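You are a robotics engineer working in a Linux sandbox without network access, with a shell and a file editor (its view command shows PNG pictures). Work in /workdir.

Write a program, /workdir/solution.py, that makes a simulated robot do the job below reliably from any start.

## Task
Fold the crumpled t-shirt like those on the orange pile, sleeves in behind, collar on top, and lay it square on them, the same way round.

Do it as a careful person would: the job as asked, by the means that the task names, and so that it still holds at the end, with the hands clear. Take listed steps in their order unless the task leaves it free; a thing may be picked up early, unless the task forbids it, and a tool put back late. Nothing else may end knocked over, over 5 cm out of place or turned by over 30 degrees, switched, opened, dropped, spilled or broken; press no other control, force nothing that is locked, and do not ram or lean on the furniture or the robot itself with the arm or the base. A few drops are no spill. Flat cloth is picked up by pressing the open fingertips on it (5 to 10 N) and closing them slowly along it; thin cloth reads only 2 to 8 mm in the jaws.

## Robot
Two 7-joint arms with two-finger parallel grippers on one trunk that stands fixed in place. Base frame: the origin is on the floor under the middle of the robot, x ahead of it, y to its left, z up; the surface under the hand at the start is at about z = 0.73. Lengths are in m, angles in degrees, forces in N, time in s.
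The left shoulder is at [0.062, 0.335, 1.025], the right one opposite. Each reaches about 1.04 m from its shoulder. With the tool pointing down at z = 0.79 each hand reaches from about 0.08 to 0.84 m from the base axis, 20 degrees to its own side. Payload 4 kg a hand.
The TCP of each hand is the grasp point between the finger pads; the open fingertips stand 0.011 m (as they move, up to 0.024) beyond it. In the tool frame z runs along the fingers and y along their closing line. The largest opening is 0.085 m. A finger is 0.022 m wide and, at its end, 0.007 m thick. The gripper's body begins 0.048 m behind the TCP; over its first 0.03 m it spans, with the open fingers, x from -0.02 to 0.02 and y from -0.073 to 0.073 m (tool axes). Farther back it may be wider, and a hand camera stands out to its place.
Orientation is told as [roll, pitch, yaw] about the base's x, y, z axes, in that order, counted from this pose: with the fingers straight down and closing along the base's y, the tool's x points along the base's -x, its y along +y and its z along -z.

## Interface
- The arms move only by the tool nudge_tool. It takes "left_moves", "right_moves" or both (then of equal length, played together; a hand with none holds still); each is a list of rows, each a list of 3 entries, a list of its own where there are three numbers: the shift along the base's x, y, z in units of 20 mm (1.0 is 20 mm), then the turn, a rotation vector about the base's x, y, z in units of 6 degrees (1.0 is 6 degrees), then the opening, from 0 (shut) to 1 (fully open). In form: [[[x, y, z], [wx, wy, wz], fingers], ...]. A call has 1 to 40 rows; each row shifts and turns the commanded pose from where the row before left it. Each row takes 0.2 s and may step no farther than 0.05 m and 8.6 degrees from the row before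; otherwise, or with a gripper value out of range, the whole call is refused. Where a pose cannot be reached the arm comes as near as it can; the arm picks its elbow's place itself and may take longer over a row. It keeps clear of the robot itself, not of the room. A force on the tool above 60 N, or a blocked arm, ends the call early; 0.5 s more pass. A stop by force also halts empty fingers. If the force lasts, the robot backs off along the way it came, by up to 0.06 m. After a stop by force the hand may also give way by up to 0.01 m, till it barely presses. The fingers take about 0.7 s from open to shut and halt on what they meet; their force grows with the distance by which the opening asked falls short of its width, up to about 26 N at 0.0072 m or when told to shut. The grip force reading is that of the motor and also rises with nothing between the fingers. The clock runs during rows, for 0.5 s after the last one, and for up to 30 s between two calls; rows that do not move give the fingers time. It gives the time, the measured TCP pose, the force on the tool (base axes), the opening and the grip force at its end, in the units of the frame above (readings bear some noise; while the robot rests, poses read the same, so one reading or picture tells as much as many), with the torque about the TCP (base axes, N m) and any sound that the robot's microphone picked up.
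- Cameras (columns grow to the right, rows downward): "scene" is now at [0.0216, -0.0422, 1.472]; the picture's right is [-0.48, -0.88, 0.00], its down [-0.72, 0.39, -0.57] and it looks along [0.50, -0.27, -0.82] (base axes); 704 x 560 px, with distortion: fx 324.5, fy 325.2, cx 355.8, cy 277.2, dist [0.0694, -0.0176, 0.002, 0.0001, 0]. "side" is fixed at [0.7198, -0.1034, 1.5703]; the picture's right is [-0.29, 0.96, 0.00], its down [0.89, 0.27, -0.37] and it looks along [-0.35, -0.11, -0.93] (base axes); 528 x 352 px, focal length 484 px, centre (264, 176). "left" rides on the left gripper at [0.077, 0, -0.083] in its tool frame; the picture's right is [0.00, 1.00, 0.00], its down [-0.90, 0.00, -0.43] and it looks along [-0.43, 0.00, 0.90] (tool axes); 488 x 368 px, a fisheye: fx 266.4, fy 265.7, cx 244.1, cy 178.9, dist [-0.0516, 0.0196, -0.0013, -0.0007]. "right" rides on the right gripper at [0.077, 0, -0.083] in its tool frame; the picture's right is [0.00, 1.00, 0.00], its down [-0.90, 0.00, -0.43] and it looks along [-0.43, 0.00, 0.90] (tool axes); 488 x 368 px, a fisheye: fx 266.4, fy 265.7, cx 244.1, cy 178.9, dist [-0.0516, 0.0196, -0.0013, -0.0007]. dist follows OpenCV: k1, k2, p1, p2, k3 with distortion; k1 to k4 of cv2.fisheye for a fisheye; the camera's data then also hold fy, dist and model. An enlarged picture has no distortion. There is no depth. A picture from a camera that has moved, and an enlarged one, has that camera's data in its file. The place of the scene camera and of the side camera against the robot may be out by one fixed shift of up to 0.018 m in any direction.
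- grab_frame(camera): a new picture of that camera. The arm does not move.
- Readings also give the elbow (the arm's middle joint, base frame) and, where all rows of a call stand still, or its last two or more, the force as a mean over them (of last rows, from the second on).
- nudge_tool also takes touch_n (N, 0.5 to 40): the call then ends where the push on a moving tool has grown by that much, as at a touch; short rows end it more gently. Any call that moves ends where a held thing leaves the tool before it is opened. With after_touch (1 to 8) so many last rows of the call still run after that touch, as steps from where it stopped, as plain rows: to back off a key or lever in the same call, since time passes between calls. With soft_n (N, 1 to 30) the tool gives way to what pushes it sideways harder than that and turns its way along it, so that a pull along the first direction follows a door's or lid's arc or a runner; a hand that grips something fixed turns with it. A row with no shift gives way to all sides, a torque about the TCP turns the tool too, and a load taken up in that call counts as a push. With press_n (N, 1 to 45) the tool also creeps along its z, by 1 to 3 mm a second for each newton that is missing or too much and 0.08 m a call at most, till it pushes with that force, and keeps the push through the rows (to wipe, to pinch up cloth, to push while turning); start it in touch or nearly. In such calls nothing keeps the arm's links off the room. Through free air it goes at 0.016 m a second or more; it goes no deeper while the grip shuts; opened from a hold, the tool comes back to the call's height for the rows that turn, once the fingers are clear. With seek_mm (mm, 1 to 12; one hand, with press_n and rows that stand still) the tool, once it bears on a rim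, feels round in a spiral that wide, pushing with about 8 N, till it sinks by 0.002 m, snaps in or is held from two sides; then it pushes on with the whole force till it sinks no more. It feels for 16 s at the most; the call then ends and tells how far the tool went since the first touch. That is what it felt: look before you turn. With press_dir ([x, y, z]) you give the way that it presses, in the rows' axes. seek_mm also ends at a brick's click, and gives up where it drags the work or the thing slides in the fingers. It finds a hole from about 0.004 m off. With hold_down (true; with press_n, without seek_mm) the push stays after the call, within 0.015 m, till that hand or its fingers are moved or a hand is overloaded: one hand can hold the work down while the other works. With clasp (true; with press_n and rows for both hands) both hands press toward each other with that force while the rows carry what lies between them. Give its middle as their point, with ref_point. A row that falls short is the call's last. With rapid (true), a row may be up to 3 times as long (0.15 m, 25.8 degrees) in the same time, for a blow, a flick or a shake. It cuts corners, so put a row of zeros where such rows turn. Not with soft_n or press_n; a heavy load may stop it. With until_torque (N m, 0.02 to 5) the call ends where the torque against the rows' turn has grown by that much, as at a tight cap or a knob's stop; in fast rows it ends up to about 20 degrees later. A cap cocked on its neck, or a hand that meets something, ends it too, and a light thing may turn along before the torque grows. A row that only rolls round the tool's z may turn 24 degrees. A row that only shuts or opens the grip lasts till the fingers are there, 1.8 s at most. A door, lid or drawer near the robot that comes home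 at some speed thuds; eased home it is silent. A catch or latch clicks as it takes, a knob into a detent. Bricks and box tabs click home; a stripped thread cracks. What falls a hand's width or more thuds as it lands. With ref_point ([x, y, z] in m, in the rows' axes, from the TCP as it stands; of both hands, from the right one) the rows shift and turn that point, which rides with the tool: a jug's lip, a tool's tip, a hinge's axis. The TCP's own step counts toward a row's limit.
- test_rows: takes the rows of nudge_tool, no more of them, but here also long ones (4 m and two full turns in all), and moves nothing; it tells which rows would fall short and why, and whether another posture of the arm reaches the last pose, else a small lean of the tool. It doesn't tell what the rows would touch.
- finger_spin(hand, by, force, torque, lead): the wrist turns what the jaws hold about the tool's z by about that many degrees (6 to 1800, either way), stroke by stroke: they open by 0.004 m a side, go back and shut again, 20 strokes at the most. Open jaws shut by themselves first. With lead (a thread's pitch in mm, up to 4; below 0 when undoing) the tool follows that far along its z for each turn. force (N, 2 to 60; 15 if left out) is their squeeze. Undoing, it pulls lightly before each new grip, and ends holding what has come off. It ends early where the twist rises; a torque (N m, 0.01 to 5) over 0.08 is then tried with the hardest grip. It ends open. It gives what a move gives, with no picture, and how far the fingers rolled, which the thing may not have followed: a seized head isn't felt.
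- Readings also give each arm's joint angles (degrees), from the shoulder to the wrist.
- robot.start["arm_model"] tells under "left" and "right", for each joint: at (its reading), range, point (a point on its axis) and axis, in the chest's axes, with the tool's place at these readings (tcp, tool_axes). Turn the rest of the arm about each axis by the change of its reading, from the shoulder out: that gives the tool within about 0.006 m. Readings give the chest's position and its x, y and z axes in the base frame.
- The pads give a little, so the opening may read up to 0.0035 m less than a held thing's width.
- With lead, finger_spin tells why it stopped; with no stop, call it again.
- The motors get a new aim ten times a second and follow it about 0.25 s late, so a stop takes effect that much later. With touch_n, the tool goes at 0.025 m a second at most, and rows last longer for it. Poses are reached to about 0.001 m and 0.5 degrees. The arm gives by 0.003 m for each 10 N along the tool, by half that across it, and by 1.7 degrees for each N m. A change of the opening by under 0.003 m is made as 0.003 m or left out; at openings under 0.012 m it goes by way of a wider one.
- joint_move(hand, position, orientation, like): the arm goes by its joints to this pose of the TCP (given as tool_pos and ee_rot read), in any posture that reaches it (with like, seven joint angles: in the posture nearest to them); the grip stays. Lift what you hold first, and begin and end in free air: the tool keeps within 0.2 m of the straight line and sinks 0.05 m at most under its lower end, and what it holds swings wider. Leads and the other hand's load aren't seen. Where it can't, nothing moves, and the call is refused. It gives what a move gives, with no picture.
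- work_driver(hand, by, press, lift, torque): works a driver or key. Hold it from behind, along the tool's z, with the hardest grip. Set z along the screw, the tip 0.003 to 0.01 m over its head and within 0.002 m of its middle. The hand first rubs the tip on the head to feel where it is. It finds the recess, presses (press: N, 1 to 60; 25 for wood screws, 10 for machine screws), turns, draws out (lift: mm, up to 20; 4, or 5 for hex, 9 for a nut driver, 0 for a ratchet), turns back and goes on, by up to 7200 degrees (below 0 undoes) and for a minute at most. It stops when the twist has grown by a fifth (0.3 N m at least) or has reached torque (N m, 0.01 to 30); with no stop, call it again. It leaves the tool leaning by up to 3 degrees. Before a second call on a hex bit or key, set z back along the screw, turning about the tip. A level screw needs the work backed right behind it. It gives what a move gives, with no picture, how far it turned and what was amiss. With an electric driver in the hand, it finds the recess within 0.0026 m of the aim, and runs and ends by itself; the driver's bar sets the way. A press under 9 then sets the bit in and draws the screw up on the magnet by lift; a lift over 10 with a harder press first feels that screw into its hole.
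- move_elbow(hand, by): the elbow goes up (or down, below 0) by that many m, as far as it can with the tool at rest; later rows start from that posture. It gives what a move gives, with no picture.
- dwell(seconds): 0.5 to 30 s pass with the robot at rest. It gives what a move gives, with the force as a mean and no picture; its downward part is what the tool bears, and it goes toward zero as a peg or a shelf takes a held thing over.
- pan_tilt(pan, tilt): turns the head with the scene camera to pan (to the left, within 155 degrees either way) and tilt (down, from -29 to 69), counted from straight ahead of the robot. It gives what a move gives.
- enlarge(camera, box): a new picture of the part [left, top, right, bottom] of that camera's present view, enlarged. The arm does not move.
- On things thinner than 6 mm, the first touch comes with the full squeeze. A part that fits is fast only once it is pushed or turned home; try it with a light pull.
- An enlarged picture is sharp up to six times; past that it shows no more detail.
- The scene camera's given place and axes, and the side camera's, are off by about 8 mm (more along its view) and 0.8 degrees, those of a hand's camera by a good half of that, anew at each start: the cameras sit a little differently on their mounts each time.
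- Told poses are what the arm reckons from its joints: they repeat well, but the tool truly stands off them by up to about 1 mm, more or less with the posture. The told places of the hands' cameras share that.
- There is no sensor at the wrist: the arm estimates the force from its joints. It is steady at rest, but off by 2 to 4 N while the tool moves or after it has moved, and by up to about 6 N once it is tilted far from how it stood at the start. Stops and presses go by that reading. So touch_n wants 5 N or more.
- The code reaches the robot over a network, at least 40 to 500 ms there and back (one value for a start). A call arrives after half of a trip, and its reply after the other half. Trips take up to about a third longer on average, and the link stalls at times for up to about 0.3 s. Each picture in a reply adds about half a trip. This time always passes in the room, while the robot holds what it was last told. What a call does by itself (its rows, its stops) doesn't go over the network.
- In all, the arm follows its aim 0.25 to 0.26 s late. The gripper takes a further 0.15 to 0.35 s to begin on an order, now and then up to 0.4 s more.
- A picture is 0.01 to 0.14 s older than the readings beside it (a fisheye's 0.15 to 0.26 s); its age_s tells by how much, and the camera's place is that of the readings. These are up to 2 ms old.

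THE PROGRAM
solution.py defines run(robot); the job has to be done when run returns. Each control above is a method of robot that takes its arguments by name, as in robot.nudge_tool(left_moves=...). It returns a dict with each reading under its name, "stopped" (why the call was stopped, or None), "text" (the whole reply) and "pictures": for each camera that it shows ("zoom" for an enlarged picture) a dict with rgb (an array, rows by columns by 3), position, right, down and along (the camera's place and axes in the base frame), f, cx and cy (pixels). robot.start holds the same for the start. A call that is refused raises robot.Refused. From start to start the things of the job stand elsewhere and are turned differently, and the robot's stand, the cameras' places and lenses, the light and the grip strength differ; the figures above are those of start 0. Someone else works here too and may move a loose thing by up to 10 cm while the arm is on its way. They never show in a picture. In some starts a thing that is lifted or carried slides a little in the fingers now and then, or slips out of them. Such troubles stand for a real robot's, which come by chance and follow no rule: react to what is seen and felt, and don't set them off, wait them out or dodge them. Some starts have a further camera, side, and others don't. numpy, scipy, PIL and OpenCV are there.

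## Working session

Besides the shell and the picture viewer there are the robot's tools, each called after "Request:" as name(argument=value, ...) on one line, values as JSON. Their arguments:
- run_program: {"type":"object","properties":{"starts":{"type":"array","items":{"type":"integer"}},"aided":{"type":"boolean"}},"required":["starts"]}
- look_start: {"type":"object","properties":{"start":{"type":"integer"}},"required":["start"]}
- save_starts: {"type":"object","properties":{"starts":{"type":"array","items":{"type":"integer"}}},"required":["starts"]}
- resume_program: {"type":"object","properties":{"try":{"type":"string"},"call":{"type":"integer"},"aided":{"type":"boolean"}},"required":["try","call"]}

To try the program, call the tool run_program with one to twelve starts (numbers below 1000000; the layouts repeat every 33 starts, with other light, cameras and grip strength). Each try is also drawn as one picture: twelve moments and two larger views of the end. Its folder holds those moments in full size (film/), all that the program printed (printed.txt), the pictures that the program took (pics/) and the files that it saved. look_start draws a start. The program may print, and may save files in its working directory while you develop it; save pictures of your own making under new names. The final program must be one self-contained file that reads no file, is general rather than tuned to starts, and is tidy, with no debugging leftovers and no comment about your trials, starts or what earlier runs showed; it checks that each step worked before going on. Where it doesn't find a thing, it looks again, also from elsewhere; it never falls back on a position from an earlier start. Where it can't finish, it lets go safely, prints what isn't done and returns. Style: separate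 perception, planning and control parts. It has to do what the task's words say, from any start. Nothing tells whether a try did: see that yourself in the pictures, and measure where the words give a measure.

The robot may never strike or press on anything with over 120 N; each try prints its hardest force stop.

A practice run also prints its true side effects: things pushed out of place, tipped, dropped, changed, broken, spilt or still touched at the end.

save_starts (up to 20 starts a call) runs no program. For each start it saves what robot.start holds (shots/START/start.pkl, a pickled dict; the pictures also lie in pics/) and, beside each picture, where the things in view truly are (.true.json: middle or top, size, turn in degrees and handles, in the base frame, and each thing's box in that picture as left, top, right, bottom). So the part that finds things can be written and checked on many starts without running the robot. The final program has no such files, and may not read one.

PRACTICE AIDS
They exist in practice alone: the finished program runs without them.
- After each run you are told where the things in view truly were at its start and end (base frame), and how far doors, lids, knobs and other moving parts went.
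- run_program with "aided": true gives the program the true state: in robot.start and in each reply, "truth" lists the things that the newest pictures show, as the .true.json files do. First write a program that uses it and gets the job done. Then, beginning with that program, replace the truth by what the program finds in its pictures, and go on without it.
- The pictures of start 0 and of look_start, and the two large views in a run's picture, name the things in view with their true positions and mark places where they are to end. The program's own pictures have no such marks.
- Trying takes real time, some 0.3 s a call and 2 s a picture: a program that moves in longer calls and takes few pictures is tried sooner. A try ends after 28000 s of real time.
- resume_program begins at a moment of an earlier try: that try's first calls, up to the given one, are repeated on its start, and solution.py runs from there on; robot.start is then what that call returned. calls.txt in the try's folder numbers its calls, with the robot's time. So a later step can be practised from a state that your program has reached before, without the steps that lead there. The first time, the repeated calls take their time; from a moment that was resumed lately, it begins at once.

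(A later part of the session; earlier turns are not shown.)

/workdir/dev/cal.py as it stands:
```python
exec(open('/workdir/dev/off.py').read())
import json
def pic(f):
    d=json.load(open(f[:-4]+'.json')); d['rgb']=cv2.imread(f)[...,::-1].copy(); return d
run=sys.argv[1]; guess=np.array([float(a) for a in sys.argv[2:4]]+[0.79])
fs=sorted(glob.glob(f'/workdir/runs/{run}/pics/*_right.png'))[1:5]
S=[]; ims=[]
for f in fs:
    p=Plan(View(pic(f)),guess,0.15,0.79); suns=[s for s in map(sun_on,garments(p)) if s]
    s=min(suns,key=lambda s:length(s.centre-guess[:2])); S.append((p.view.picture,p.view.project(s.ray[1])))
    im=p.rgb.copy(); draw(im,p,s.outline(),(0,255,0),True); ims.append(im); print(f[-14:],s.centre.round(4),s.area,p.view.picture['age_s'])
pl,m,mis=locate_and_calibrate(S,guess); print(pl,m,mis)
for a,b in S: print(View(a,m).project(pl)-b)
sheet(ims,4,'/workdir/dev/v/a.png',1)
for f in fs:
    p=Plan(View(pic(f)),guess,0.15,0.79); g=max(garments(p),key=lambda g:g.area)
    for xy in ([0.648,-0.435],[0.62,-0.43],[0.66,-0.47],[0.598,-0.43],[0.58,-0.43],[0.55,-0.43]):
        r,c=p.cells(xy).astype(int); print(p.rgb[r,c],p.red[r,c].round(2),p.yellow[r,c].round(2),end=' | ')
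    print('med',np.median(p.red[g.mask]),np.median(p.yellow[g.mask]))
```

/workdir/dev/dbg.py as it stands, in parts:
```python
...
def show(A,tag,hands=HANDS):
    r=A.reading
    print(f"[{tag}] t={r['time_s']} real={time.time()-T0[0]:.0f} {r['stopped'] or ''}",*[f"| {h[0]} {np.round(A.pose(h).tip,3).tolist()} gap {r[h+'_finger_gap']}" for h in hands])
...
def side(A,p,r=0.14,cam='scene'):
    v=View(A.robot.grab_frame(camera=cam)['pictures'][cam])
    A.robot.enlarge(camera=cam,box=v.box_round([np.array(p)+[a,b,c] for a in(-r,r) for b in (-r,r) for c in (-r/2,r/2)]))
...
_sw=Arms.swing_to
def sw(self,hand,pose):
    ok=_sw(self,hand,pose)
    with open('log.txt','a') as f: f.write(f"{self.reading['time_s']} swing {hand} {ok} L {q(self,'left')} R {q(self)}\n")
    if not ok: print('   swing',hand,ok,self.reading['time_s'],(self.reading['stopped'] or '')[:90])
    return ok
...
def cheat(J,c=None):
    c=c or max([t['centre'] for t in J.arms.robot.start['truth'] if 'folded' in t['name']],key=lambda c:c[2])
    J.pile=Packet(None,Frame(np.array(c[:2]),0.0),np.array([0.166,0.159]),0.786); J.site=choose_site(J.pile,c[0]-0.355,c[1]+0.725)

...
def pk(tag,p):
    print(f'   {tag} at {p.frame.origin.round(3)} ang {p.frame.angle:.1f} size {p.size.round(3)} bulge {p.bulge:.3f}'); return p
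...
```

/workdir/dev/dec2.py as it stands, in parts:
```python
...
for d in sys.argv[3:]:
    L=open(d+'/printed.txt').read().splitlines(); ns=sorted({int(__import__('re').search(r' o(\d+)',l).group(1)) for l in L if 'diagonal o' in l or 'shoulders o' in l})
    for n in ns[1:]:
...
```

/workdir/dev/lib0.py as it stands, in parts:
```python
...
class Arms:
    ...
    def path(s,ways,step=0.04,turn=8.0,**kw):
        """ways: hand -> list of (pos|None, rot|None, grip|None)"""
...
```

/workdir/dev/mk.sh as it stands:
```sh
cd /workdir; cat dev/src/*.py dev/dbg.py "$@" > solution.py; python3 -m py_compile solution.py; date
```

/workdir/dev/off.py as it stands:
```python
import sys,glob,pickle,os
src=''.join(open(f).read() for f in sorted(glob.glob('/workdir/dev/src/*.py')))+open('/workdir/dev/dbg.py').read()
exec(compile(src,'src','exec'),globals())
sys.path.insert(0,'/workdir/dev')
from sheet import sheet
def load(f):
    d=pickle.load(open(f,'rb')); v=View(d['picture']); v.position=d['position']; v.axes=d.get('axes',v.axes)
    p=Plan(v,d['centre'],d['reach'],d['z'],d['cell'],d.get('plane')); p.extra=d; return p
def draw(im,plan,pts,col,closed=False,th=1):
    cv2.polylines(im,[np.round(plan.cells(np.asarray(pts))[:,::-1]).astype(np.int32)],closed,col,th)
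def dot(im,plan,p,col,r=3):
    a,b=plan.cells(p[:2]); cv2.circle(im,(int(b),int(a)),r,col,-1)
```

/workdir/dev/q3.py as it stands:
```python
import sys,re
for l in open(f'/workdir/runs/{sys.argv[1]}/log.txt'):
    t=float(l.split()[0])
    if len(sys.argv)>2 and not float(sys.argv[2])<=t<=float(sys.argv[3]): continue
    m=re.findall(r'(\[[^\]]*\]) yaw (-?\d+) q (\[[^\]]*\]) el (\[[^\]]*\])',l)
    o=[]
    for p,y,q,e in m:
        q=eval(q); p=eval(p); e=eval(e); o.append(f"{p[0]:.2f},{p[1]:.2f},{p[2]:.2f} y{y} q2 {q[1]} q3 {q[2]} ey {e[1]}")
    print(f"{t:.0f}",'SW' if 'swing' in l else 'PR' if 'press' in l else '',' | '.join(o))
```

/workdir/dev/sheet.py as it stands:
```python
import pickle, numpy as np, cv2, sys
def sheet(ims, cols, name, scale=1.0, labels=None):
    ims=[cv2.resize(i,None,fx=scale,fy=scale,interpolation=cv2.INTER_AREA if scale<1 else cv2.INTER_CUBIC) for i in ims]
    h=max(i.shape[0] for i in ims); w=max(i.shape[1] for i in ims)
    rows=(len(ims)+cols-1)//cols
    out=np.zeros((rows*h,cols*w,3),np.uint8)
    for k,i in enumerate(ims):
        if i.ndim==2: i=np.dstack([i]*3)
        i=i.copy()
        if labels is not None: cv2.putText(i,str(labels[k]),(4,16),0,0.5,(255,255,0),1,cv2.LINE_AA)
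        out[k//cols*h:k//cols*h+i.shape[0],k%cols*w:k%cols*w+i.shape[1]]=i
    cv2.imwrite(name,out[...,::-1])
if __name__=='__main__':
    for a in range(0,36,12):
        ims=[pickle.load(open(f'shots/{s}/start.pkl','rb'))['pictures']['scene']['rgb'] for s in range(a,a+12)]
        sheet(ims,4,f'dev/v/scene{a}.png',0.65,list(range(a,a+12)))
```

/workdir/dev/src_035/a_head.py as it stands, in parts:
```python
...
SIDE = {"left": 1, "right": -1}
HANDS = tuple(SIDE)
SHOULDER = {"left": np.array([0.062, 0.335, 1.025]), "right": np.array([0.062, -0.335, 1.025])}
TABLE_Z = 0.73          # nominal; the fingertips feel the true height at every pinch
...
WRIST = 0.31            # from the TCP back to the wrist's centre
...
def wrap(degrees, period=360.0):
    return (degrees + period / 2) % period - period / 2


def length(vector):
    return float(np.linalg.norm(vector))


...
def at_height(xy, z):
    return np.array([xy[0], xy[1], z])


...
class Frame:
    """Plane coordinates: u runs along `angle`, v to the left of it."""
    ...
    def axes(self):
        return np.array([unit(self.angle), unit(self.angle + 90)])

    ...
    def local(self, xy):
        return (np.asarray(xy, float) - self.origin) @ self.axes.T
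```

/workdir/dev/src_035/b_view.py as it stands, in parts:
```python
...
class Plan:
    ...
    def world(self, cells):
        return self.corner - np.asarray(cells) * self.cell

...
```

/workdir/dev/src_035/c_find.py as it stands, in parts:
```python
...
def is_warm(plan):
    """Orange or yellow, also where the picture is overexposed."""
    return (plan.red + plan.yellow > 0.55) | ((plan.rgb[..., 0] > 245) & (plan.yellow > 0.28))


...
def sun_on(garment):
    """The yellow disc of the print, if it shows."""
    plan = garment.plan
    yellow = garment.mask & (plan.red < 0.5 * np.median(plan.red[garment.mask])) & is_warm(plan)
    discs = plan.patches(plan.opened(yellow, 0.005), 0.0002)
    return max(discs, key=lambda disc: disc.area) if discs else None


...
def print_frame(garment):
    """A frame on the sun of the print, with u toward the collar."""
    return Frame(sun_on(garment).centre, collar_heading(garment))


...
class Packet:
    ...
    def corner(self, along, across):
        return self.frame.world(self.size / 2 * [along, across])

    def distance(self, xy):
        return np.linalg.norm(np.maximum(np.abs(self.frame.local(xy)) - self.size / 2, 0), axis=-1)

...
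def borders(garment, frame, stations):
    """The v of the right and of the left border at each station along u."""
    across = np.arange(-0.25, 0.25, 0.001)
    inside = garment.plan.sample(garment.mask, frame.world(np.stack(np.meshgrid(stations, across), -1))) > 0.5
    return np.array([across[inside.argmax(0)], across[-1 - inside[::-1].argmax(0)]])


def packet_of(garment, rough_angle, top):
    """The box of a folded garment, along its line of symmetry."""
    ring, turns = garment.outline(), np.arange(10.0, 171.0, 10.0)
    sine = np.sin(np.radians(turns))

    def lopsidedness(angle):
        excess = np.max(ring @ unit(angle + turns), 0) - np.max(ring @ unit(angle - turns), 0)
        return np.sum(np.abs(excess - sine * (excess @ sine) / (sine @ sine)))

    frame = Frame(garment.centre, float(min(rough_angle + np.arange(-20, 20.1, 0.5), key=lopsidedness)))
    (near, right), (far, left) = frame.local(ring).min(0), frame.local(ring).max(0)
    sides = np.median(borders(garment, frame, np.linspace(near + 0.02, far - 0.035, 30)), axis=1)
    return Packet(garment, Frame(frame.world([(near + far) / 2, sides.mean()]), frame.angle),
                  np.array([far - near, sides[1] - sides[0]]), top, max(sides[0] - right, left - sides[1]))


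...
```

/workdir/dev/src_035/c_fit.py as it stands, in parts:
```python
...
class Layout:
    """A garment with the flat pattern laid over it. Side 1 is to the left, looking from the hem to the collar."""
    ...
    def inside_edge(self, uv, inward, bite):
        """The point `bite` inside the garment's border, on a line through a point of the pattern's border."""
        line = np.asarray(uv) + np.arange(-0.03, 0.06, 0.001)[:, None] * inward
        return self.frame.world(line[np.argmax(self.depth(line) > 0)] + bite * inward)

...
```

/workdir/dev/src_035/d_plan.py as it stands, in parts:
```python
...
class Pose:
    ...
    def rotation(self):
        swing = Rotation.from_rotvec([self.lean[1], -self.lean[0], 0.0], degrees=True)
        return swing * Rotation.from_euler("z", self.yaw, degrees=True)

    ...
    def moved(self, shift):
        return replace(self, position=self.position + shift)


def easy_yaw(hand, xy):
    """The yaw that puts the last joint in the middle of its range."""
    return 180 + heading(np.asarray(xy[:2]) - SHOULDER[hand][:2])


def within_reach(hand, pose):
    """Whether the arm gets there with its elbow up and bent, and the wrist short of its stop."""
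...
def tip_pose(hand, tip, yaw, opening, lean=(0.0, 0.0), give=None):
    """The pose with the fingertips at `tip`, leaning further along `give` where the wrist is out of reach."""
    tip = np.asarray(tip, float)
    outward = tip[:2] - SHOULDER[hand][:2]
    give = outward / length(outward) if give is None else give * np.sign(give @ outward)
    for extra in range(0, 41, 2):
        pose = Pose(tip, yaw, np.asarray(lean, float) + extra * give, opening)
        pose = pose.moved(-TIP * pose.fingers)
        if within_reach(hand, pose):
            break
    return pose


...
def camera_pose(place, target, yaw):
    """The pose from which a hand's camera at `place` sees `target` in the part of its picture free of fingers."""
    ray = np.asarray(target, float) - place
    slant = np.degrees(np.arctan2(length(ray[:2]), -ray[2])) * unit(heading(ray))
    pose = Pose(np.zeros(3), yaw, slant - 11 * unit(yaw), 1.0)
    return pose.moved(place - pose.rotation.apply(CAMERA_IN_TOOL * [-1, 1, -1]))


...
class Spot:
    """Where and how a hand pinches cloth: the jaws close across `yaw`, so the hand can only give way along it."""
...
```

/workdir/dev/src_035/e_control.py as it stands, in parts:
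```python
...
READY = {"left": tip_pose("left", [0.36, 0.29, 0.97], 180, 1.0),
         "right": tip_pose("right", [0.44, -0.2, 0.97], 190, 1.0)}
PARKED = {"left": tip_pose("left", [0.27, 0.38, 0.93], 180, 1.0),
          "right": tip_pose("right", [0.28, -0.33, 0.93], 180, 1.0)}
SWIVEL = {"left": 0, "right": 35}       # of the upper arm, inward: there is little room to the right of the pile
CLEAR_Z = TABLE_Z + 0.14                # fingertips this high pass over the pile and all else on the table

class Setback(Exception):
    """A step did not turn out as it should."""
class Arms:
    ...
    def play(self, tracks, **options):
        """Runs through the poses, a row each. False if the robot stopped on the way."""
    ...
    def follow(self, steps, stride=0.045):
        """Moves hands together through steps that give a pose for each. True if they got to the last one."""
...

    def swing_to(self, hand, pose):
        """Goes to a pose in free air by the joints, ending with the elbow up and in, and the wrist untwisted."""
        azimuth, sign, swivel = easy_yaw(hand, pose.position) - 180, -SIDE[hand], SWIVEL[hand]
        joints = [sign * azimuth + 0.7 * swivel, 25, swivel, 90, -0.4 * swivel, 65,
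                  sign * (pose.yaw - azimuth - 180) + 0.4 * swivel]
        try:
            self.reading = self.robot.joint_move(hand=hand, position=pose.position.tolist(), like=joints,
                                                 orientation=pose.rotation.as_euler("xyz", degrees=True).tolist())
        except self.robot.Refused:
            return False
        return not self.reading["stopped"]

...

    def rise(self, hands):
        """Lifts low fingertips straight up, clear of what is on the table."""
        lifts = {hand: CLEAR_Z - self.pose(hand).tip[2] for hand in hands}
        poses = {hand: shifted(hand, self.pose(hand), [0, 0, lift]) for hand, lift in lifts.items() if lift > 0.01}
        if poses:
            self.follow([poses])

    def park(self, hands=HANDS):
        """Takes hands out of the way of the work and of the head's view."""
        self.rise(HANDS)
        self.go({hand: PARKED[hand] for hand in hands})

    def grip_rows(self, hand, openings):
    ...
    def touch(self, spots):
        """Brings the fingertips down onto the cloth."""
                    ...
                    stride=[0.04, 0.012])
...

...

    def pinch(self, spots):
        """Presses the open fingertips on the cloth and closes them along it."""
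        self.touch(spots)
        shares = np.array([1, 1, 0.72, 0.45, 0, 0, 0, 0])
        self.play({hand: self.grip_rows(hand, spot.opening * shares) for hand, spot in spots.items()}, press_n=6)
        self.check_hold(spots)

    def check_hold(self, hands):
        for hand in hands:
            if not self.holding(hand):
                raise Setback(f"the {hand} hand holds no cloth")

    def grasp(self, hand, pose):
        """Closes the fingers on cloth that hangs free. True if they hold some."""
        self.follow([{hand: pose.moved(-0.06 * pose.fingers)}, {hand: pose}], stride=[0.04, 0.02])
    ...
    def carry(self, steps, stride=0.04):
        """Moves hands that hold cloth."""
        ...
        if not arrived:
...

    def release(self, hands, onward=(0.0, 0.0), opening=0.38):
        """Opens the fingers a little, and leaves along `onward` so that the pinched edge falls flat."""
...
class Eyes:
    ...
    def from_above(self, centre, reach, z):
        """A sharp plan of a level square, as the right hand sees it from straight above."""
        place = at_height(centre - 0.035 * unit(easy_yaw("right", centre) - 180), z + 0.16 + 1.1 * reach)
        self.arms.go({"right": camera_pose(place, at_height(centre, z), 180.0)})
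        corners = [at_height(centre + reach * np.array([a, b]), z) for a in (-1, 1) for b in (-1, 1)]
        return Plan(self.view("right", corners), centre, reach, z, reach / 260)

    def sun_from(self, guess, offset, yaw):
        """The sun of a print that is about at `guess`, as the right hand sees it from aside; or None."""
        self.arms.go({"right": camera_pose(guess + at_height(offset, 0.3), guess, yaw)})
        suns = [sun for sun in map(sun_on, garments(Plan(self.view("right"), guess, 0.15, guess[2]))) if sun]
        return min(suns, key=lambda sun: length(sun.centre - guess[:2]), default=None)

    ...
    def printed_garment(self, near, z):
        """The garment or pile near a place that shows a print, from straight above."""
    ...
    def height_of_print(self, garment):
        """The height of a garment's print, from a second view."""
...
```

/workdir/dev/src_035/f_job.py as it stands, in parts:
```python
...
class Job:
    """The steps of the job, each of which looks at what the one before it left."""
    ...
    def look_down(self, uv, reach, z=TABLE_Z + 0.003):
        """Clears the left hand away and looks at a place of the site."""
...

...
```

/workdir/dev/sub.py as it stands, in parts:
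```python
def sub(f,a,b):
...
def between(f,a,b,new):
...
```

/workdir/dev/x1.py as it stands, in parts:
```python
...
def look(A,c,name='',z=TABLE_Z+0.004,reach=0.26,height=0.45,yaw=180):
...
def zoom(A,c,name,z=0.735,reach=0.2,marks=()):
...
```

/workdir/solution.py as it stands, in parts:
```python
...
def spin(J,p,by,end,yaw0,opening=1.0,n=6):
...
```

View /workdir/dev/v/a.png

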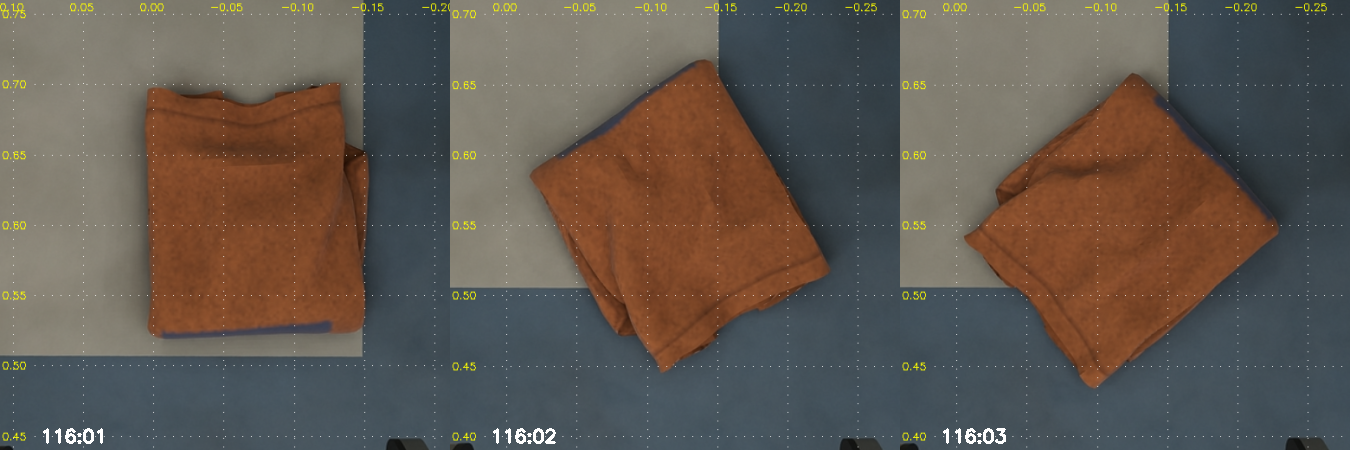

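```bash
cd /workdir
python3 - <<'E'
exec(open('dev/sub.py').read())
sub('c_find.py','''    yellow = garment.mask & (plan.red < 0.5 * np.median(plan.red[garment.mask])) & is_warm(plan)
''','''    yellow = (garment.mask & (plan.red < 0.5 * np.median(plan.red[garment.mask]))
              & (plan.yellow > 0.55 * np.median(plan.yellow[garment.mask])))
''')
sub('c_find.py','''    frame = Frame(garment.centre, float(min(rough_angle + np.arange(-20, 20.1, 0.5), key=lopsidedness)))
''','''    boxed = min(rough_angle + np.arange(-44, 45, 2), key=lambda a: np.ptp(Frame(0, a).local(ring), axis=0).prod())
    frame = Frame(garment.centre, float(min(boxed + np.arange(-10, 10.1, 0.5), key=lopsidedness)))
''')
f='e_control.py'
sub(f,'''SWIVEL = {"left": 0, "right": 35}       # of the upper arm, inward: there is little room to the right of the pile
''','')
between(f,'    def swing_to(','    def rise(','''    def swing_to(self, hand, pose, swivel=0.0):
        """Goes to a pose in free air by the joints, which undoes the drift of the elbow and the twist of the wrist.
        The elbow ends up, turned inward by `swivel`."""
        azimuth, sign = easy_yaw(hand, pose.position) - 180, -SIDE[hand]
        joints = [sign * azimuth + 0.7 * swivel, 25, swivel, 90, -0.4 * swivel, 65,
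                  sign * (pose.yaw - azimuth - 180) + 0.4 * swivel]
        try:
            self.reading = self.robot.joint_move(hand=hand, position=pose.position.tolist(), like=joints,
                                                 orientation=pose.rotation.as_euler("xyz", degrees=True).tolist())
        except self.robot.Refused:
            return False
        return not self.reading["stopped"]

    def go(self, poses):
        """Takes empty hands through free air; where the straight way fails, by way of their ready posture."""
        if self.follow([poses]):
            return
        for hand, pose in poses.items():
            if length(self.pose(hand).position - pose.position) > 0.01:
                self.rise([hand])
                if not (self.swing_to(hand, READY[hand]) and self.follow([{hand: pose}])):
                    raise Setback(f"the {hand} hand cannot get to {pose.position.round(2)}")

    def aim_camera(self, pose):
        """Takes the right hand to a pose for a look. By the pile, its elbow has to keep in from the wall."""
        self.rise(["right"])
        if not self.swing_to("right", pose, np.interp(pose.position[1], [-0.3, -0.15], [25, 8])):
            self.go({"right": pose})
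        if self.opening["right"] < 1:
            self.follow([{"right": pose}])

''')
sub(f,'''        self.go({hand: PARKED[hand] for hand in hands})
''','''        for hand in hands:
            if hand == "left":
                self.go({hand: PARKED[hand]})
            if hand == "right" or abs(self.reading["left_joint angles"][2]) > 40:
                self.swing_to(hand, PARKED[hand])
''')
sub(f,'self.arms.go({"right": camera_pose(place, at_height(centre, z), 180.0)})','self.arms.aim_camera(camera_pose(place, at_height(centre, z), 180.0))')
sub(f,'self.arms.go({"right": camera_pose(guess + at_height(offset, 0.3), guess, yaw)})','self.arms.aim_camera(camera_pose(guess + at_height(offset, 0.3), guess, yaw))')
sub(f,'''    def pinch(self, spots):''','''    def spin(self, spot, end, by):
        """Presses the right fingertips on the cloth and turns it on the table, taking it to `end`."""
        self.touch({"right": spot})
        pose, shares = self.pose("right"), np.r_[0, 0, 0, 0, np.linspace(0, 1, 4 + int(abs(by) / 7)), 1]
        self.play({"right": [replace(pose, yaw=pose.yaw + by * share).moved(at_height((end - spot.xy) * share, 0))
                             for share in shares]}, press_n=6)

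    def pinch(self, spots):''')
s=open('dev/dbg.py').read()
s=s.replace('def sw(self,hand,pose):\n    ok=_sw(self,hand,pose)','def sw(self,hand,pose,*a):\n    ok=_sw(self,hand,pose,*a)'); open('dev/dbg.py','w').write(s)
sub('d_plan.py','for extra in range(0, 41, 2):','for extra in range(0, 61, 2):')
E
python3 dev/cal.py 035_start111 0.64 -0.43 | sed -n 1,6p
cat > dev/e8.py <<'E'
def turn(J,p):
    A=J.arms; by=wrap(180-p.frame.angle+90)-90; end=J.site.world((0.2,0))
    A.spin(Spot(p.frame.origin,easy_yaw('right',end)-by/2,opening=1.0,z=TABLE_Z-0.004),end,by)
    g=J.look_down((0.2,0),0.16,TABLE_Z+0.012); return pk('turned',packet_of(g,180,TABLE_Z))
def lay(J,p,bite=0.014,opening=0.5,short=0.035):
    A=J.arms; P=J.pile; g=p.garment
    fr=Frame(p.corner(1,0),p.frame.angle-180); lay=Layout(g,fr); a=wrap(fr.angle)
    b=borders(g,fr,[0.03])[::-1,0]; spots={}; uv={}
    lean={'left':25,'right':12}
    for (h,s),bo in zip(SIDE.items(),b):
        v=s*max(s*bo-0.02,0.052); place=lay.inside_edge((0,v),np.array([1.0,0]),bite); uv[h]=fr.local(place)
        spots[h]=Spot(place,90+a,-s*lean[h]*fr.axes[1]+5*fr.axes[0],opening)
    print('   uv',uv)
    A.pinch(spots); show(A,'pinched')
    def both(f,u,z,yaws,leans):
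        return {h:tip_pose(h,at_height(f.world((u,uv[h][1])),z),yaws[h]+wrap(f.angle),0.0,np.array(leans[h])@f.axes) for h in HANDS}
    y0=dict(left=90,right=90); l0=dict(left=(0,-25),right=(0,12))
    A.carry([both(fr,u,TABLE_Z+z,y0,l0) for u,z in((0.014,0.03),(0.02,0.09),(0.04,0.15),(0.07,0.2),(0.07,0.26))],0.03)
    show(A,'hung'); side(A,A.pose('left').tip+[0,-0.06,-0.08],0.15)
    y1=dict(left=135,right=45); l1=dict(left=(25,-25),right=(0,-5))
    D=p.size[0]-short; e=p.size[0]/2-short; n=-p.size[0]/2; top=P.top
    st=[(n-0.005,top+D+0.05),(n-0.005,top+D),(n+0.15*D,top+0.85*D),(n+0.42*D,top+0.62*D),(n+0.72*D,top+0.36*D),(n+0.92*D,top+0.035),(e,top+0.02)]
    steps=[both(P.frame,u,z,y1,l1) for u,z in st]
    print([ (s['left'].lean.round(),within_reach('left',s['left']),s['right'].lean.round()) for s in steps[::3]])
    A.carry(steps[:1],0.04); show(A,'over'); side(A,A.pose('left').tip+[0,-0.06,-0.08],0.15)
    A.carry(steps[1:],0.025); show(A,'laid'); side(A,at_height(P.frame.origin,top),0.15)
    A.release(HANDS,(0.015,0),0.55); A.park(['left'])
    g=J.eyes.printed_garment(P.frame.origin,top+0.012); f=print_frame(g)
    print('   print',P.frame.local(f.origin).round(3),round(wrap(f.angle-P.frame.angle),1),'over',P.distance(g.points).max().round(3),'h',J.eyes.height_of_print(g))
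def run(robot):
    J=Job(robot); cheat(J,[0.61,-0.486,0.78]); A=J.arms
    g=J.look_down((0.25,0),0.16,TABLE_Z+0.012); p=pk('before',packet_of(g,0,TABLE_Z))
    p=turn(J,p); lay(J,p)
E
sh dev/mk.sh dev/e8.py
```

```text
/011_right.png [ 0.6349 -0.4284] 0.001682 0.176
/014_right.png [ 0.6352 -0.4303] 0.00181 0.188
/018_right.png [ 0.634  -0.4297] 0.001782 0.177
/020_right.png [ 0.6347 -0.4304] 0.001823 0.161
[ 0.6359587  -0.43042372  0.7857948 ] [-0.00050544 -0.00078721 -0.00021979  0.00028941 -0.00034385  0.0001051 ] 0.38714624971899525
[0.19467795 0.38714625]
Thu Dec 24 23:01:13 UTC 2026
```

Request:
resume_program(try="035_start116", call=97)

```text
start 116: the program crashed; ended at 318 s after 30 calls; force stops 0; side effects: none; picture: runs/037_start116/film.png
truly, at the start (base frame, m): crumpled t-shirt middle [0.565, -0.209, 0.75], its own corners (two of the hem, then the upper outer ends) [[0.631, -0.303, 0.732], [0.529, -0.236, 0.731], [0.562, -0.142, 0.731], [0.645, -0.213, 0.737]], the middle of its top edge [0.589, -0.249, 0.742], 27% lying open; folded orange t-shirt middle [0.61, -0.486, 0.78], turned -90.0 degrees; folded orange t-shirt middle [0.616, -0.481, 0.76], turned -89.0 degrees; folded orange t-shirt middle [0.608, -0.49, 0.74], turned -91.0 degrees; red peg middle [0.52, 0.237, 0.774], turned -90.0 degrees; red peg middle [0.56, 0.237, 0.774], turned -90.0 degrees; red peg middle [0.6, 0.237, 0.774], turned -90.0 degrees
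truly, at the end (base frame, m): crumpled t-shirt middle [0.564, -0.469, 0.782], its own corners (two of the hem, then the upper outer ends) [[0.687, -0.469, 0.827], [0.662, -0.511, 0.807], [0.46, -0.471, 0.745], [0.496, -0.44, 0.745]], the middle of its top edge [0.477, -0.41, 0.732], 36% lying open; folded orange t-shirt middle [0.61, -0.486, 0.78], turned -90.0 degrees; folded orange t-shirt middle [0.616, -0.481, 0.76], turned -89.0 degrees; folded orange t-shirt middle [0.608, -0.49, 0.74], turned -91.0 degrees; red peg middle [0.52, 0.237, 0.774], turned -90.0 degrees; red peg middle [0.56, 0.237, 0.774], turned -90.0 degrees; red peg middle [0.6, 0.237, 0.774], turned -90.0 degrees; red peg middle [0.64, 0.237, 0.774], turned -90.0 degrees
   before at [ 0.611 -0.072] ang 2.0 size [0.178 0.153] bulge 0.004
   turned at [ 0.555 -0.052] ang 192.0 size [0.177 0.152] bulge 0.002
   uv {'left': array([0.02 , 0.052]), 'right': array([ 0.014, -0.052])}
[pinched] t=286.2 real=135  | l [0.477, -0.016, 0.735] gap 0.0037 | r [0.495, -0.118, 0.735] gap 0.0044
[hung] t=290.1 real=159  | l [0.526, -0.006, 0.988] gap 0.0037 | r [0.545, -0.107, 0.987] gap 0.0044
[(array([ 29., -32.]), np.True_, array([-0., -5.])), (array([ 31., -33.]), np.True_, array([-0., -5.])), (array([ 37., -41.]), np.True_, array([-0., -5.]))]
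[over] t=294.4 real=187  | l [0.517, -0.433, 0.978] gap 0.0033 | r [0.517, -0.538, 0.977] gap 0.0041
[laid] t=298.3 real=217  | l [0.663, -0.434, 0.808] gap 0.0033 | r [0.663, -0.538, 0.806] gap 0.0041
Traceback (most recent call last):
  File "solution.py", line 1380, in run
    p=turn(J,p); lay(J,p)
                 ~~~^^^^^
  File "solution.py", line 1375, in lay
    g=J.eyes.printed_garment(P.frame.origin,top+0.012); f=print_frame(g)
  File "solution.py", line 933, in printed_garment
    raise Setback("no print shows on the pile")
<run_path>.Setback: no print shows on the pile
```

```bash
cd /workdir; cat > dev/z.py <<'E'
# z.py run [h] : all zooms of a run, in order
import sys,glob,cv2
sys.path.insert(0,'/workdir/dev')
from sheet import sheet
H=int(sys.argv[2]); fs=sorted(glob.glob(f'/workdir/runs/{sys.argv[1]}/pics/*zoom.png'))
if len(sys.argv)>4: fs=eval(f'fs[{sys.argv[4]}]')
ims=[]
for f in fs:
    im=cv2.imread(f)[...,::-1]; s=H/max(im.shape[:2]); im=cv2.resize(im,None,fx=s,fy=s,interpolation=cv2.INTER_AREA)
    ims.append(cv2.copyMakeBorder(im,0,H-im.shape[0],0,H-im.shape[1],0))
sheet(ims,int(sys.argv[3]),'/workdir/dev/v/a.png',1)
E
python3 dev/z.py 037_start116 450 3; python3 dev/q3.py 037_start116
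```

```text
253  0.27,0.38,0.95 y180 q2 -6 q3 5 ey 0.33 | 0.52,-0.08,0.98 y180 q2 25 q3 39 ey -0.18
256 SW 0.27,0.38,0.95 y180 q2 -6 q3 5 ey 0.33 | 0.52,-0.06,0.98 y180 q2 24 q3 -3 ey -0.24
261  0.27,0.38,0.95 y180 q2 -6 q3 5 ey 0.33 | 0.61,-0.07,0.82 y301 q2 56 q3 -32 ey -0.27
262  0.27,0.38,0.95 y180 q2 -6 q3 5 ey 0.33 | 0.61,-0.07,0.76 y301 q2 62 q3 -30 ey -0.26
270 PR 0.27,0.38,0.95 y180 q2 -6 q3 5 ey 0.33 | 0.55,-0.05,0.75 y119 q2 54 q3 16 ey -0.12
272  0.27,0.38,0.95 y180 q2 -6 q3 5 ey 0.33 | 0.55,-0.05,0.89 y119 q2 43 q3 18 ey -0.15
272  0.27,0.38,0.95 y180 q2 -6 q3 5 ey 0.33 | 0.55,-0.05,0.89 y119 q2 43 q3 18 ey -0.15
275 SW 0.27,0.38,0.95 y180 q2 -6 q3 5 ey 0.33 | 0.47,-0.06,0.98 y180 q2 18 q3 -2 ey -0.26
280  0.47,-0.00,0.83 y102 q2 38 q3 -23 ey 0.27 | 0.49,-0.12,0.83 y102 q2 35 q3 4 ey -0.25
281  0.47,-0.01,0.76 y102 q2 47 q3 -21 ey 0.25 | 0.49,-0.12,0.76 y102 q2 43 q3 1 ey -0.24
286 PR 0.47,-0.01,0.76 y102 q2 47 q3 -21 ey 0.25 | 0.49,-0.12,0.76 y102 q2 43 q3 0 ey -0.24
290  0.52,0.00,1.01 y102 q2 29 q3 -29 ey 0.31 | 0.55,-0.11,1.01 y102 q2 32 q3 5 ey -0.26
294  0.51,-0.42,1.00 y135 q2 57 q3 5 ey 0.01 | 0.52,-0.54,1.00 y45 q2 28 q3 29 ey -0.35
298  0.65,-0.42,0.82 y135 q2 77 q3 6 ey -0.0 | 0.66,-0.54,0.83 y45 q2 56 q3 23 ey -0.38
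303  0.66,-0.42,0.89 y135 q2 72 q3 4 ey 0.01 | 0.68,-0.54,0.90 y45 q2 54 q3 24 ey -0.38
308  0.27,0.38,0.95 y180 q2 -6 q3 3 ey 0.33 | 0.68,-0.54,0.90 y45 q2 54 q3 24 ey -0.38
316 SW 0.27,0.38,0.95 y180 q2 -6 q3 4 ey 0.33 | 0.53,-0.48,1.02 y180 q2 16 q3 34 ey -0.32
318  0.27,0.38,0.95 y180 q2 -6 q3 4 ey 0.33 | 0.53,-0.48,1.02 y180 q2 16 q3 34 ey -0.33
```

View /workdir/dev/v/a.png

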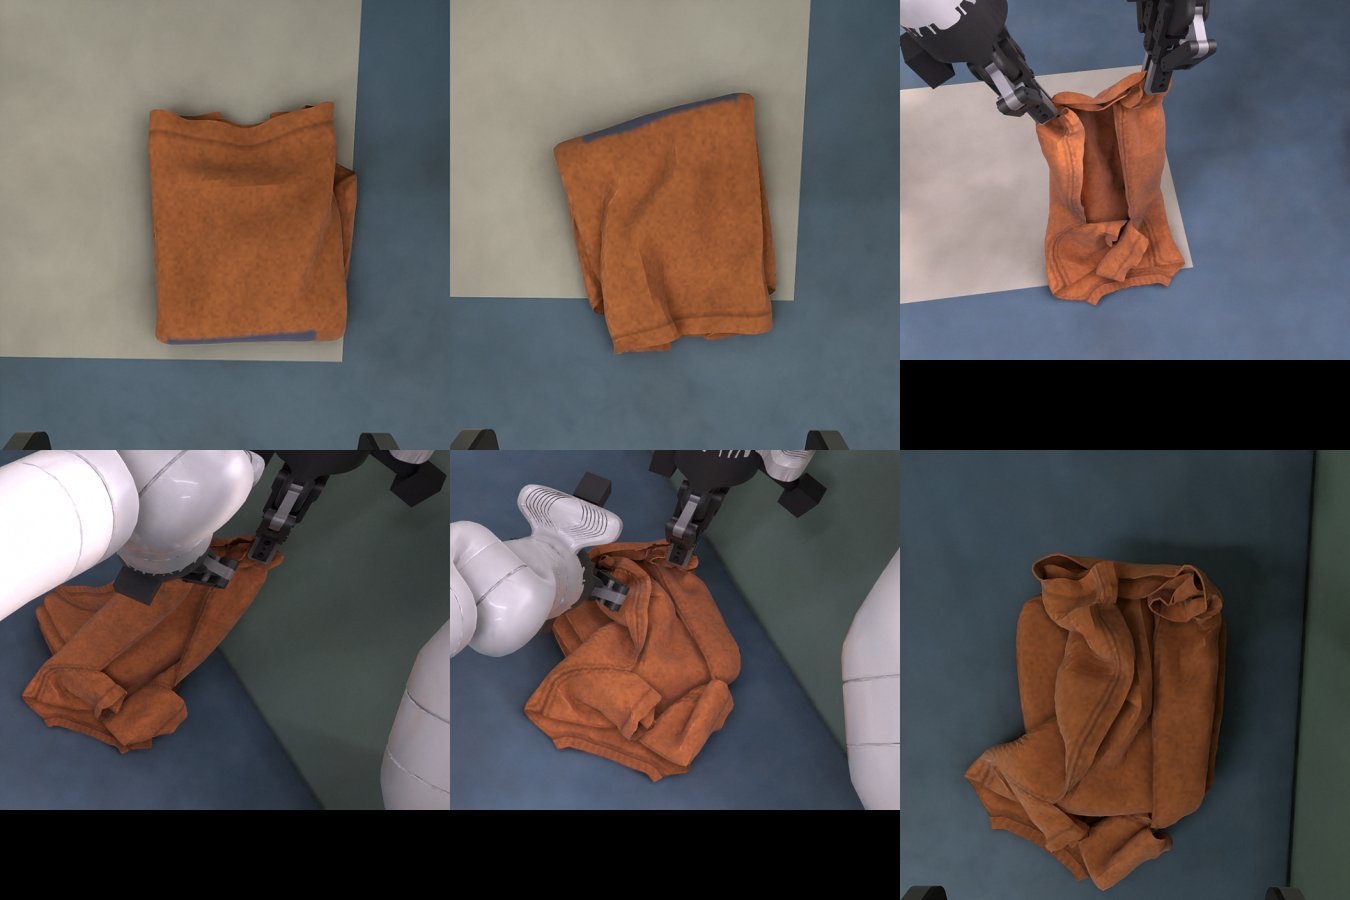

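```bash
cd /workdir
cat > dev/st.py <<'E'
# st.py size cols tag runs... : the look that precedes each step called tag
import sys,glob,cv2,re
sys.path.insert(0,'/workdir/dev')
from sheet import sheet
size,cols,tag=int(sys.argv[1]),int(sys.argv[2]),sys.argv[3]; ims=[]
for r in sys.argv[4:]:
  for d in sorted(glob.glob(f'/workdir/runs/{r}*')):
    for m in re.finditer(rf'^{tag} o(\d+)(.*)',open(d+'/printed.txt').read(),re.M):
        f=glob.glob(f'{d}/o_{int(m[1]):02d}sq.png')
        if not f: continue
        im=cv2.imread(f[0])[...,::-1][40:-40,40:-40]; im=cv2.resize(im,(size,size),interpolation=cv2.INTER_AREA)
        cv2.putText(im,d.split('/')[-1].replace('_start',':')+':'+m[1],(4,size-8),0,0.5,(255,255,255),1); ims.append(im)
sheet(ims,cols,'/workdir/dev/v/a.png',1)
E
python3 dev/st.py 280 6 stack 034 035
```

```text
(no output)
```

View /workdir/dev/v/a.png

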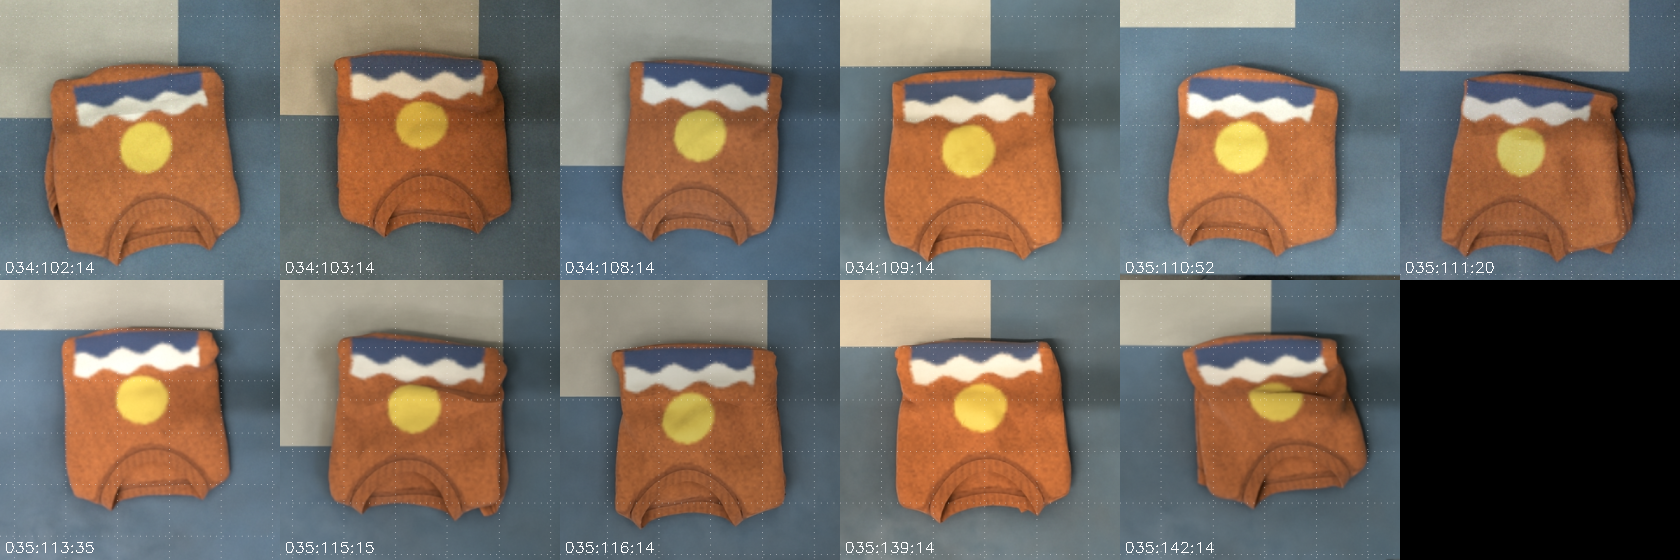

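```bash
cd /workdir; cat > dev/e8.py <<'E'
def turn(J,p):
    A=J.arms; by=wrap(180-p.frame.angle+90)-90; end=J.site.world((0.13,0))
    A.spin(Spot(p.frame.origin,easy_yaw('right',end)-by/2,opening=1.0,z=TABLE_Z-0.004),end,by)
    g=J.look_down((0.13,0),0.16,TABLE_Z+0.012); return pk('turned',packet_of(g,180,TABLE_Z))
def lay(J,p,bite=0.008,opening=0.45,beyond=0.02,inset=0.02):
    A=J.arms; P=J.pile; g=p.garment
    fr=Frame(p.corner(-1,0),wrap(p.frame.angle-180)); lay=Layout(g,fr); a=fr.angle
    v=max(p.size[1]/2-0.02,0.052); spots={}
    l0=dict(left=(0,-28),right=(0,5))
    for h,s in SIDE.items():
        spots[h]=Spot(lay.inside_edge((0,s*v),np.array([-1.0,0]),bite),90+a,np.array(l0[h])@fr.axes,opening)
    A.pinch(spots); show(A,'pinched')
    def both(f,u,z,yaws,leans):
        return {h:tip_pose(h,at_height(f.world((u,s*v)),z),yaws[h]+wrap(f.angle),0.0,np.array(leans[h])@f.axes) for h,s in SIDE.items()}
    y0=dict(left=90,right=90)
    A.carry([both(fr,-bite-u,TABLE_Z+z,y0,l0) for u,z in((0,0.03),(0.01,0.09),(0.03,0.145),(0.05,0.195),(0.05,0.27))],0.03)
    show(A,'hung'); side(A,A.pose('left').tip+[0,-0.06,-0.08],0.15)
    y1=dict(left=105,right=90); l1=dict(left=(15,-42),right=(0,-13))
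    top=P.top; far=P.size[0]/2+beyond; e=-P.size[0]/2+inset
    st=[(far,top+0.21),(far,top+0.17)]+[(far+(e-far)*k,top+z) for k,z in((0.1,0.14),(0.35,0.11),(0.62,0.065),(0.8,0.035),(1,0.022))]
    steps=[both(P.frame,u,z,y1,l1) for u,z in st]
    print([ (s['left'].lean.round(),within_reach('left',s['left']),s['right'].lean.round()) for s in steps[::3]])
    A.carry(steps[:1],0.04); show(A,'over'); side(A,A.pose('left').tip+[0,-0.06,-0.08],0.15)
    A.carry(steps[1:],0.025); show(A,'laid'); side(A,at_height(P.frame.origin,top),0.15)
    A.release(HANDS,(-0.015,0),0.6); A.park(['left'])
    g=J.eyes.printed_garment(P.frame.origin,top+0.012); f=print_frame(g)
    print('   print',P.frame.local(f.origin).round(3),round(wrap(f.angle-P.frame.angle),1),'over',P.distance(g.points).max().round(3),'h',J.eyes.height_of_print(g))
def run(robot):
    J=Job(robot); cheat(J,[0.61,-0.486,0.78]); A=J.arms
    g=J.look_down((0.25,0),0.16,TABLE_Z+0.012); p=pk('before',packet_of(g,0,TABLE_Z))
    p=turn(J,p); lay(J,p)
E
sed -i 's/for extra in range(0, 61, 2):/for extra in range(0, 61, 2):/' dev/src/d_plan.py; sh dev/mk.sh dev/e8.py
python3 - <<'E'
exec(open('/workdir/dev/off.py').read())
for px,py in ((0.61,-0.486),(0.66,-0.486),(0.66,-0.536)):
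    p=tip_pose('left',[px+0.103,py+0.055,0.96],105,0,(15,-42)); print(p.lean.round(),length(p.lean).round(),within_reach('left',p),length(p.position-WRIST*p.fingers-SHOULDER['left']))
E
```

```text
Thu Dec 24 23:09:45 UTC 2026Traceback (most recent call last):
  File "<stdin>", line 3, in <module>
AttributeError: 'float' object has no attribute 'round'
```

```bash
cd /workdir; sed -i 's/for extra in range(0, 61, 2):/for extra in range(0, 41, 2):/' dev/src/d_plan.py; sed -i 's/l1=dict(left=(15,-42)/l1=dict(left=(24,-30)/' dev/e8.py;  sh dev/mk.sh dev/e8.py
python3 - <<'E'
exec(open('/workdir/dev/off.py').read())
for px,py in ((0.61,-0.486),(0.66,-0.486),(0.66,-0.536)):
    p=tip_pose('left',[px+0.103,py+0.055,0.96],105,0,(24,-30)); print(p.lean.round(),length(p.lean),within_reach('left',p),length(p.position-WRIST*p.fingers-SHOULDER['left']))
E
```

```text
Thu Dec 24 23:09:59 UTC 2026
[ 42. -51.] 66.41161325672392 True 0.7025995700240644
[ 51. -60.] 78.3755773557975 False 0.7114501212972637
[ 50. -60.] 78.40674656723864 False 0.748644865449233
```

Request:
resume_program(try="035_start116", call=97)

```text
start 116: the program ran to its end; ended at 326 s after 33 calls; force stops 0; side effects: none; picture: runs/038_start116/film.png
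truly, at the start (base frame, m): crumpled t-shirt middle [0.565, -0.209, 0.75], its own corners (two of the hem, then the upper outer ends) [[0.631, -0.303, 0.732], [0.529, -0.236, 0.731], [0.562, -0.142, 0.731], [0.645, -0.213, 0.737]], the middle of its top edge [0.589, -0.249, 0.742], 27% lying open; folded orange t-shirt middle [0.61, -0.486, 0.78], turned -90.0 degrees; folded orange t-shirt middle [0.616, -0.481, 0.76], turned -89.0 degrees; folded orange t-shirt middle [0.608, -0.49, 0.74], turned -91.0 degrees; red peg middle [0.52, 0.237, 0.774], turned -90.0 degrees; red peg middle [0.56, 0.237, 0.774], turned -90.0 degrees; red peg middle [0.6, 0.237, 0.774], turned -90.0 degrees
truly, at the end (base frame, m): crumpled t-shirt middle [0.611, -0.497, 0.804], its own corners (two of the hem, then the upper outer ends) [[0.698, -0.415, 0.793], [0.69, -0.566, 0.792], [0.63, -0.485, 0.795], [0.651, -0.503, 0.805]], the middle of its top edge [0.689, -0.51, 0.799], 29% lying open; folded orange t-shirt middle [0.61, -0.486, 0.78], turned -90.0 degrees; folded orange t-shirt middle [0.616, -0.481, 0.76], turned -89.0 degrees; folded orange t-shirt middle [0.608, -0.49, 0.74], turned -91.0 degrees; red peg middle [0.52, 0.237, 0.774], turned -90.0 degrees; red peg middle [0.56, 0.237, 0.774], turned -90.0 degrees; red peg middle [0.6, 0.237, 0.774], turned -90.0 degrees; red peg middle [0.64, 0.237, 0.774], turned -90.0 degrees
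   before at [ 0.611 -0.072] ang 2.0 size [0.178 0.153] bulge 0.004
   turned at [ 0.489 -0.049] ang 192.5 size [0.178 0.15 ] bulge 0.004
[pinched] t=288.5 real=162  | l [0.556, 0.022, 0.74] gap 0.0037 | r [0.578, -0.085, 0.739] gap 0.0063
[hung] t=292.2 real=188  | l [0.506, 0.01, 0.997] gap 0.0033 | r [0.53, -0.097, 0.997] gap 0.0063
[(array([ 43., -53.]), np.True_, array([  6., -15.])), (array([ 34., -43.]), np.True_, array([ -0., -13.])), (array([ 24., -30.]), np.True_, array([ -0., -13.]))]
[over] t=295.9 real=217  | l [0.712, -0.432, 0.996] gap 0.003 | r [0.712, -0.541, 0.997] gap 0.0063
[laid] t=300.1 real=254  | l [0.547, -0.43, 0.809] gap 0.003 | r [0.549, -0.54, 0.809] gap 0.0063
   print [-0.013 -0.012] 1.1 over 0.02 h 0.8138376716055451
```

```bash
cd /workdir; python3 dev/z.py 038_start116 450 3; python3 dev/q3.py 038_start116 | tail -9
```

```text
292  0.50,0.02,1.02 y103 q2 24 q3 -27 ey 0.33 | 0.53,-0.10,1.02 y103 q2 30 q3 16 ey -0.22
296  0.70,-0.41,1.00 y105 q2 67 q3 -2 ey 0.05 | 0.71,-0.54,1.02 y90 q2 50 q3 25 ey -0.36
300  0.54,-0.42,0.83 y105 q2 71 q3 13 ey -0.02 | 0.55,-0.53,0.83 y90 q2 42 q3 25 ey -0.34
304  0.52,-0.42,0.90 y105 q2 65 q3 14 ey -0.01 | 0.53,-0.54,0.90 y90 q2 35 q3 27 ey -0.33
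310  0.27,0.38,0.95 y180 q2 -10 q3 42 ey 0.37 | 0.53,-0.54,0.90 y90 q2 35 q3 27 ey -0.33
314 SW 0.27,0.38,0.95 y180 q2 -6 q3 -17 ey 0.31 | 0.53,-0.54,0.90 y90 q2 35 q3 27 ey -0.33
320 SW 0.27,0.38,0.95 y180 q2 -6 q3 -17 ey 0.31 | 0.53,-0.48,1.02 y180 q2 16 q3 35 ey -0.32
322  0.27,0.38,0.95 y180 q2 -6 q3 -17 ey 0.31 | 0.53,-0.48,1.02 y180 q2 16 q3 35 ey -0.32
326 SW 0.27,0.38,0.95 y180 q2 -6 q3 -17 ey 0.31 | 0.50,-0.40,1.01 y190 q2 12 q3 41 ey -0.27
```

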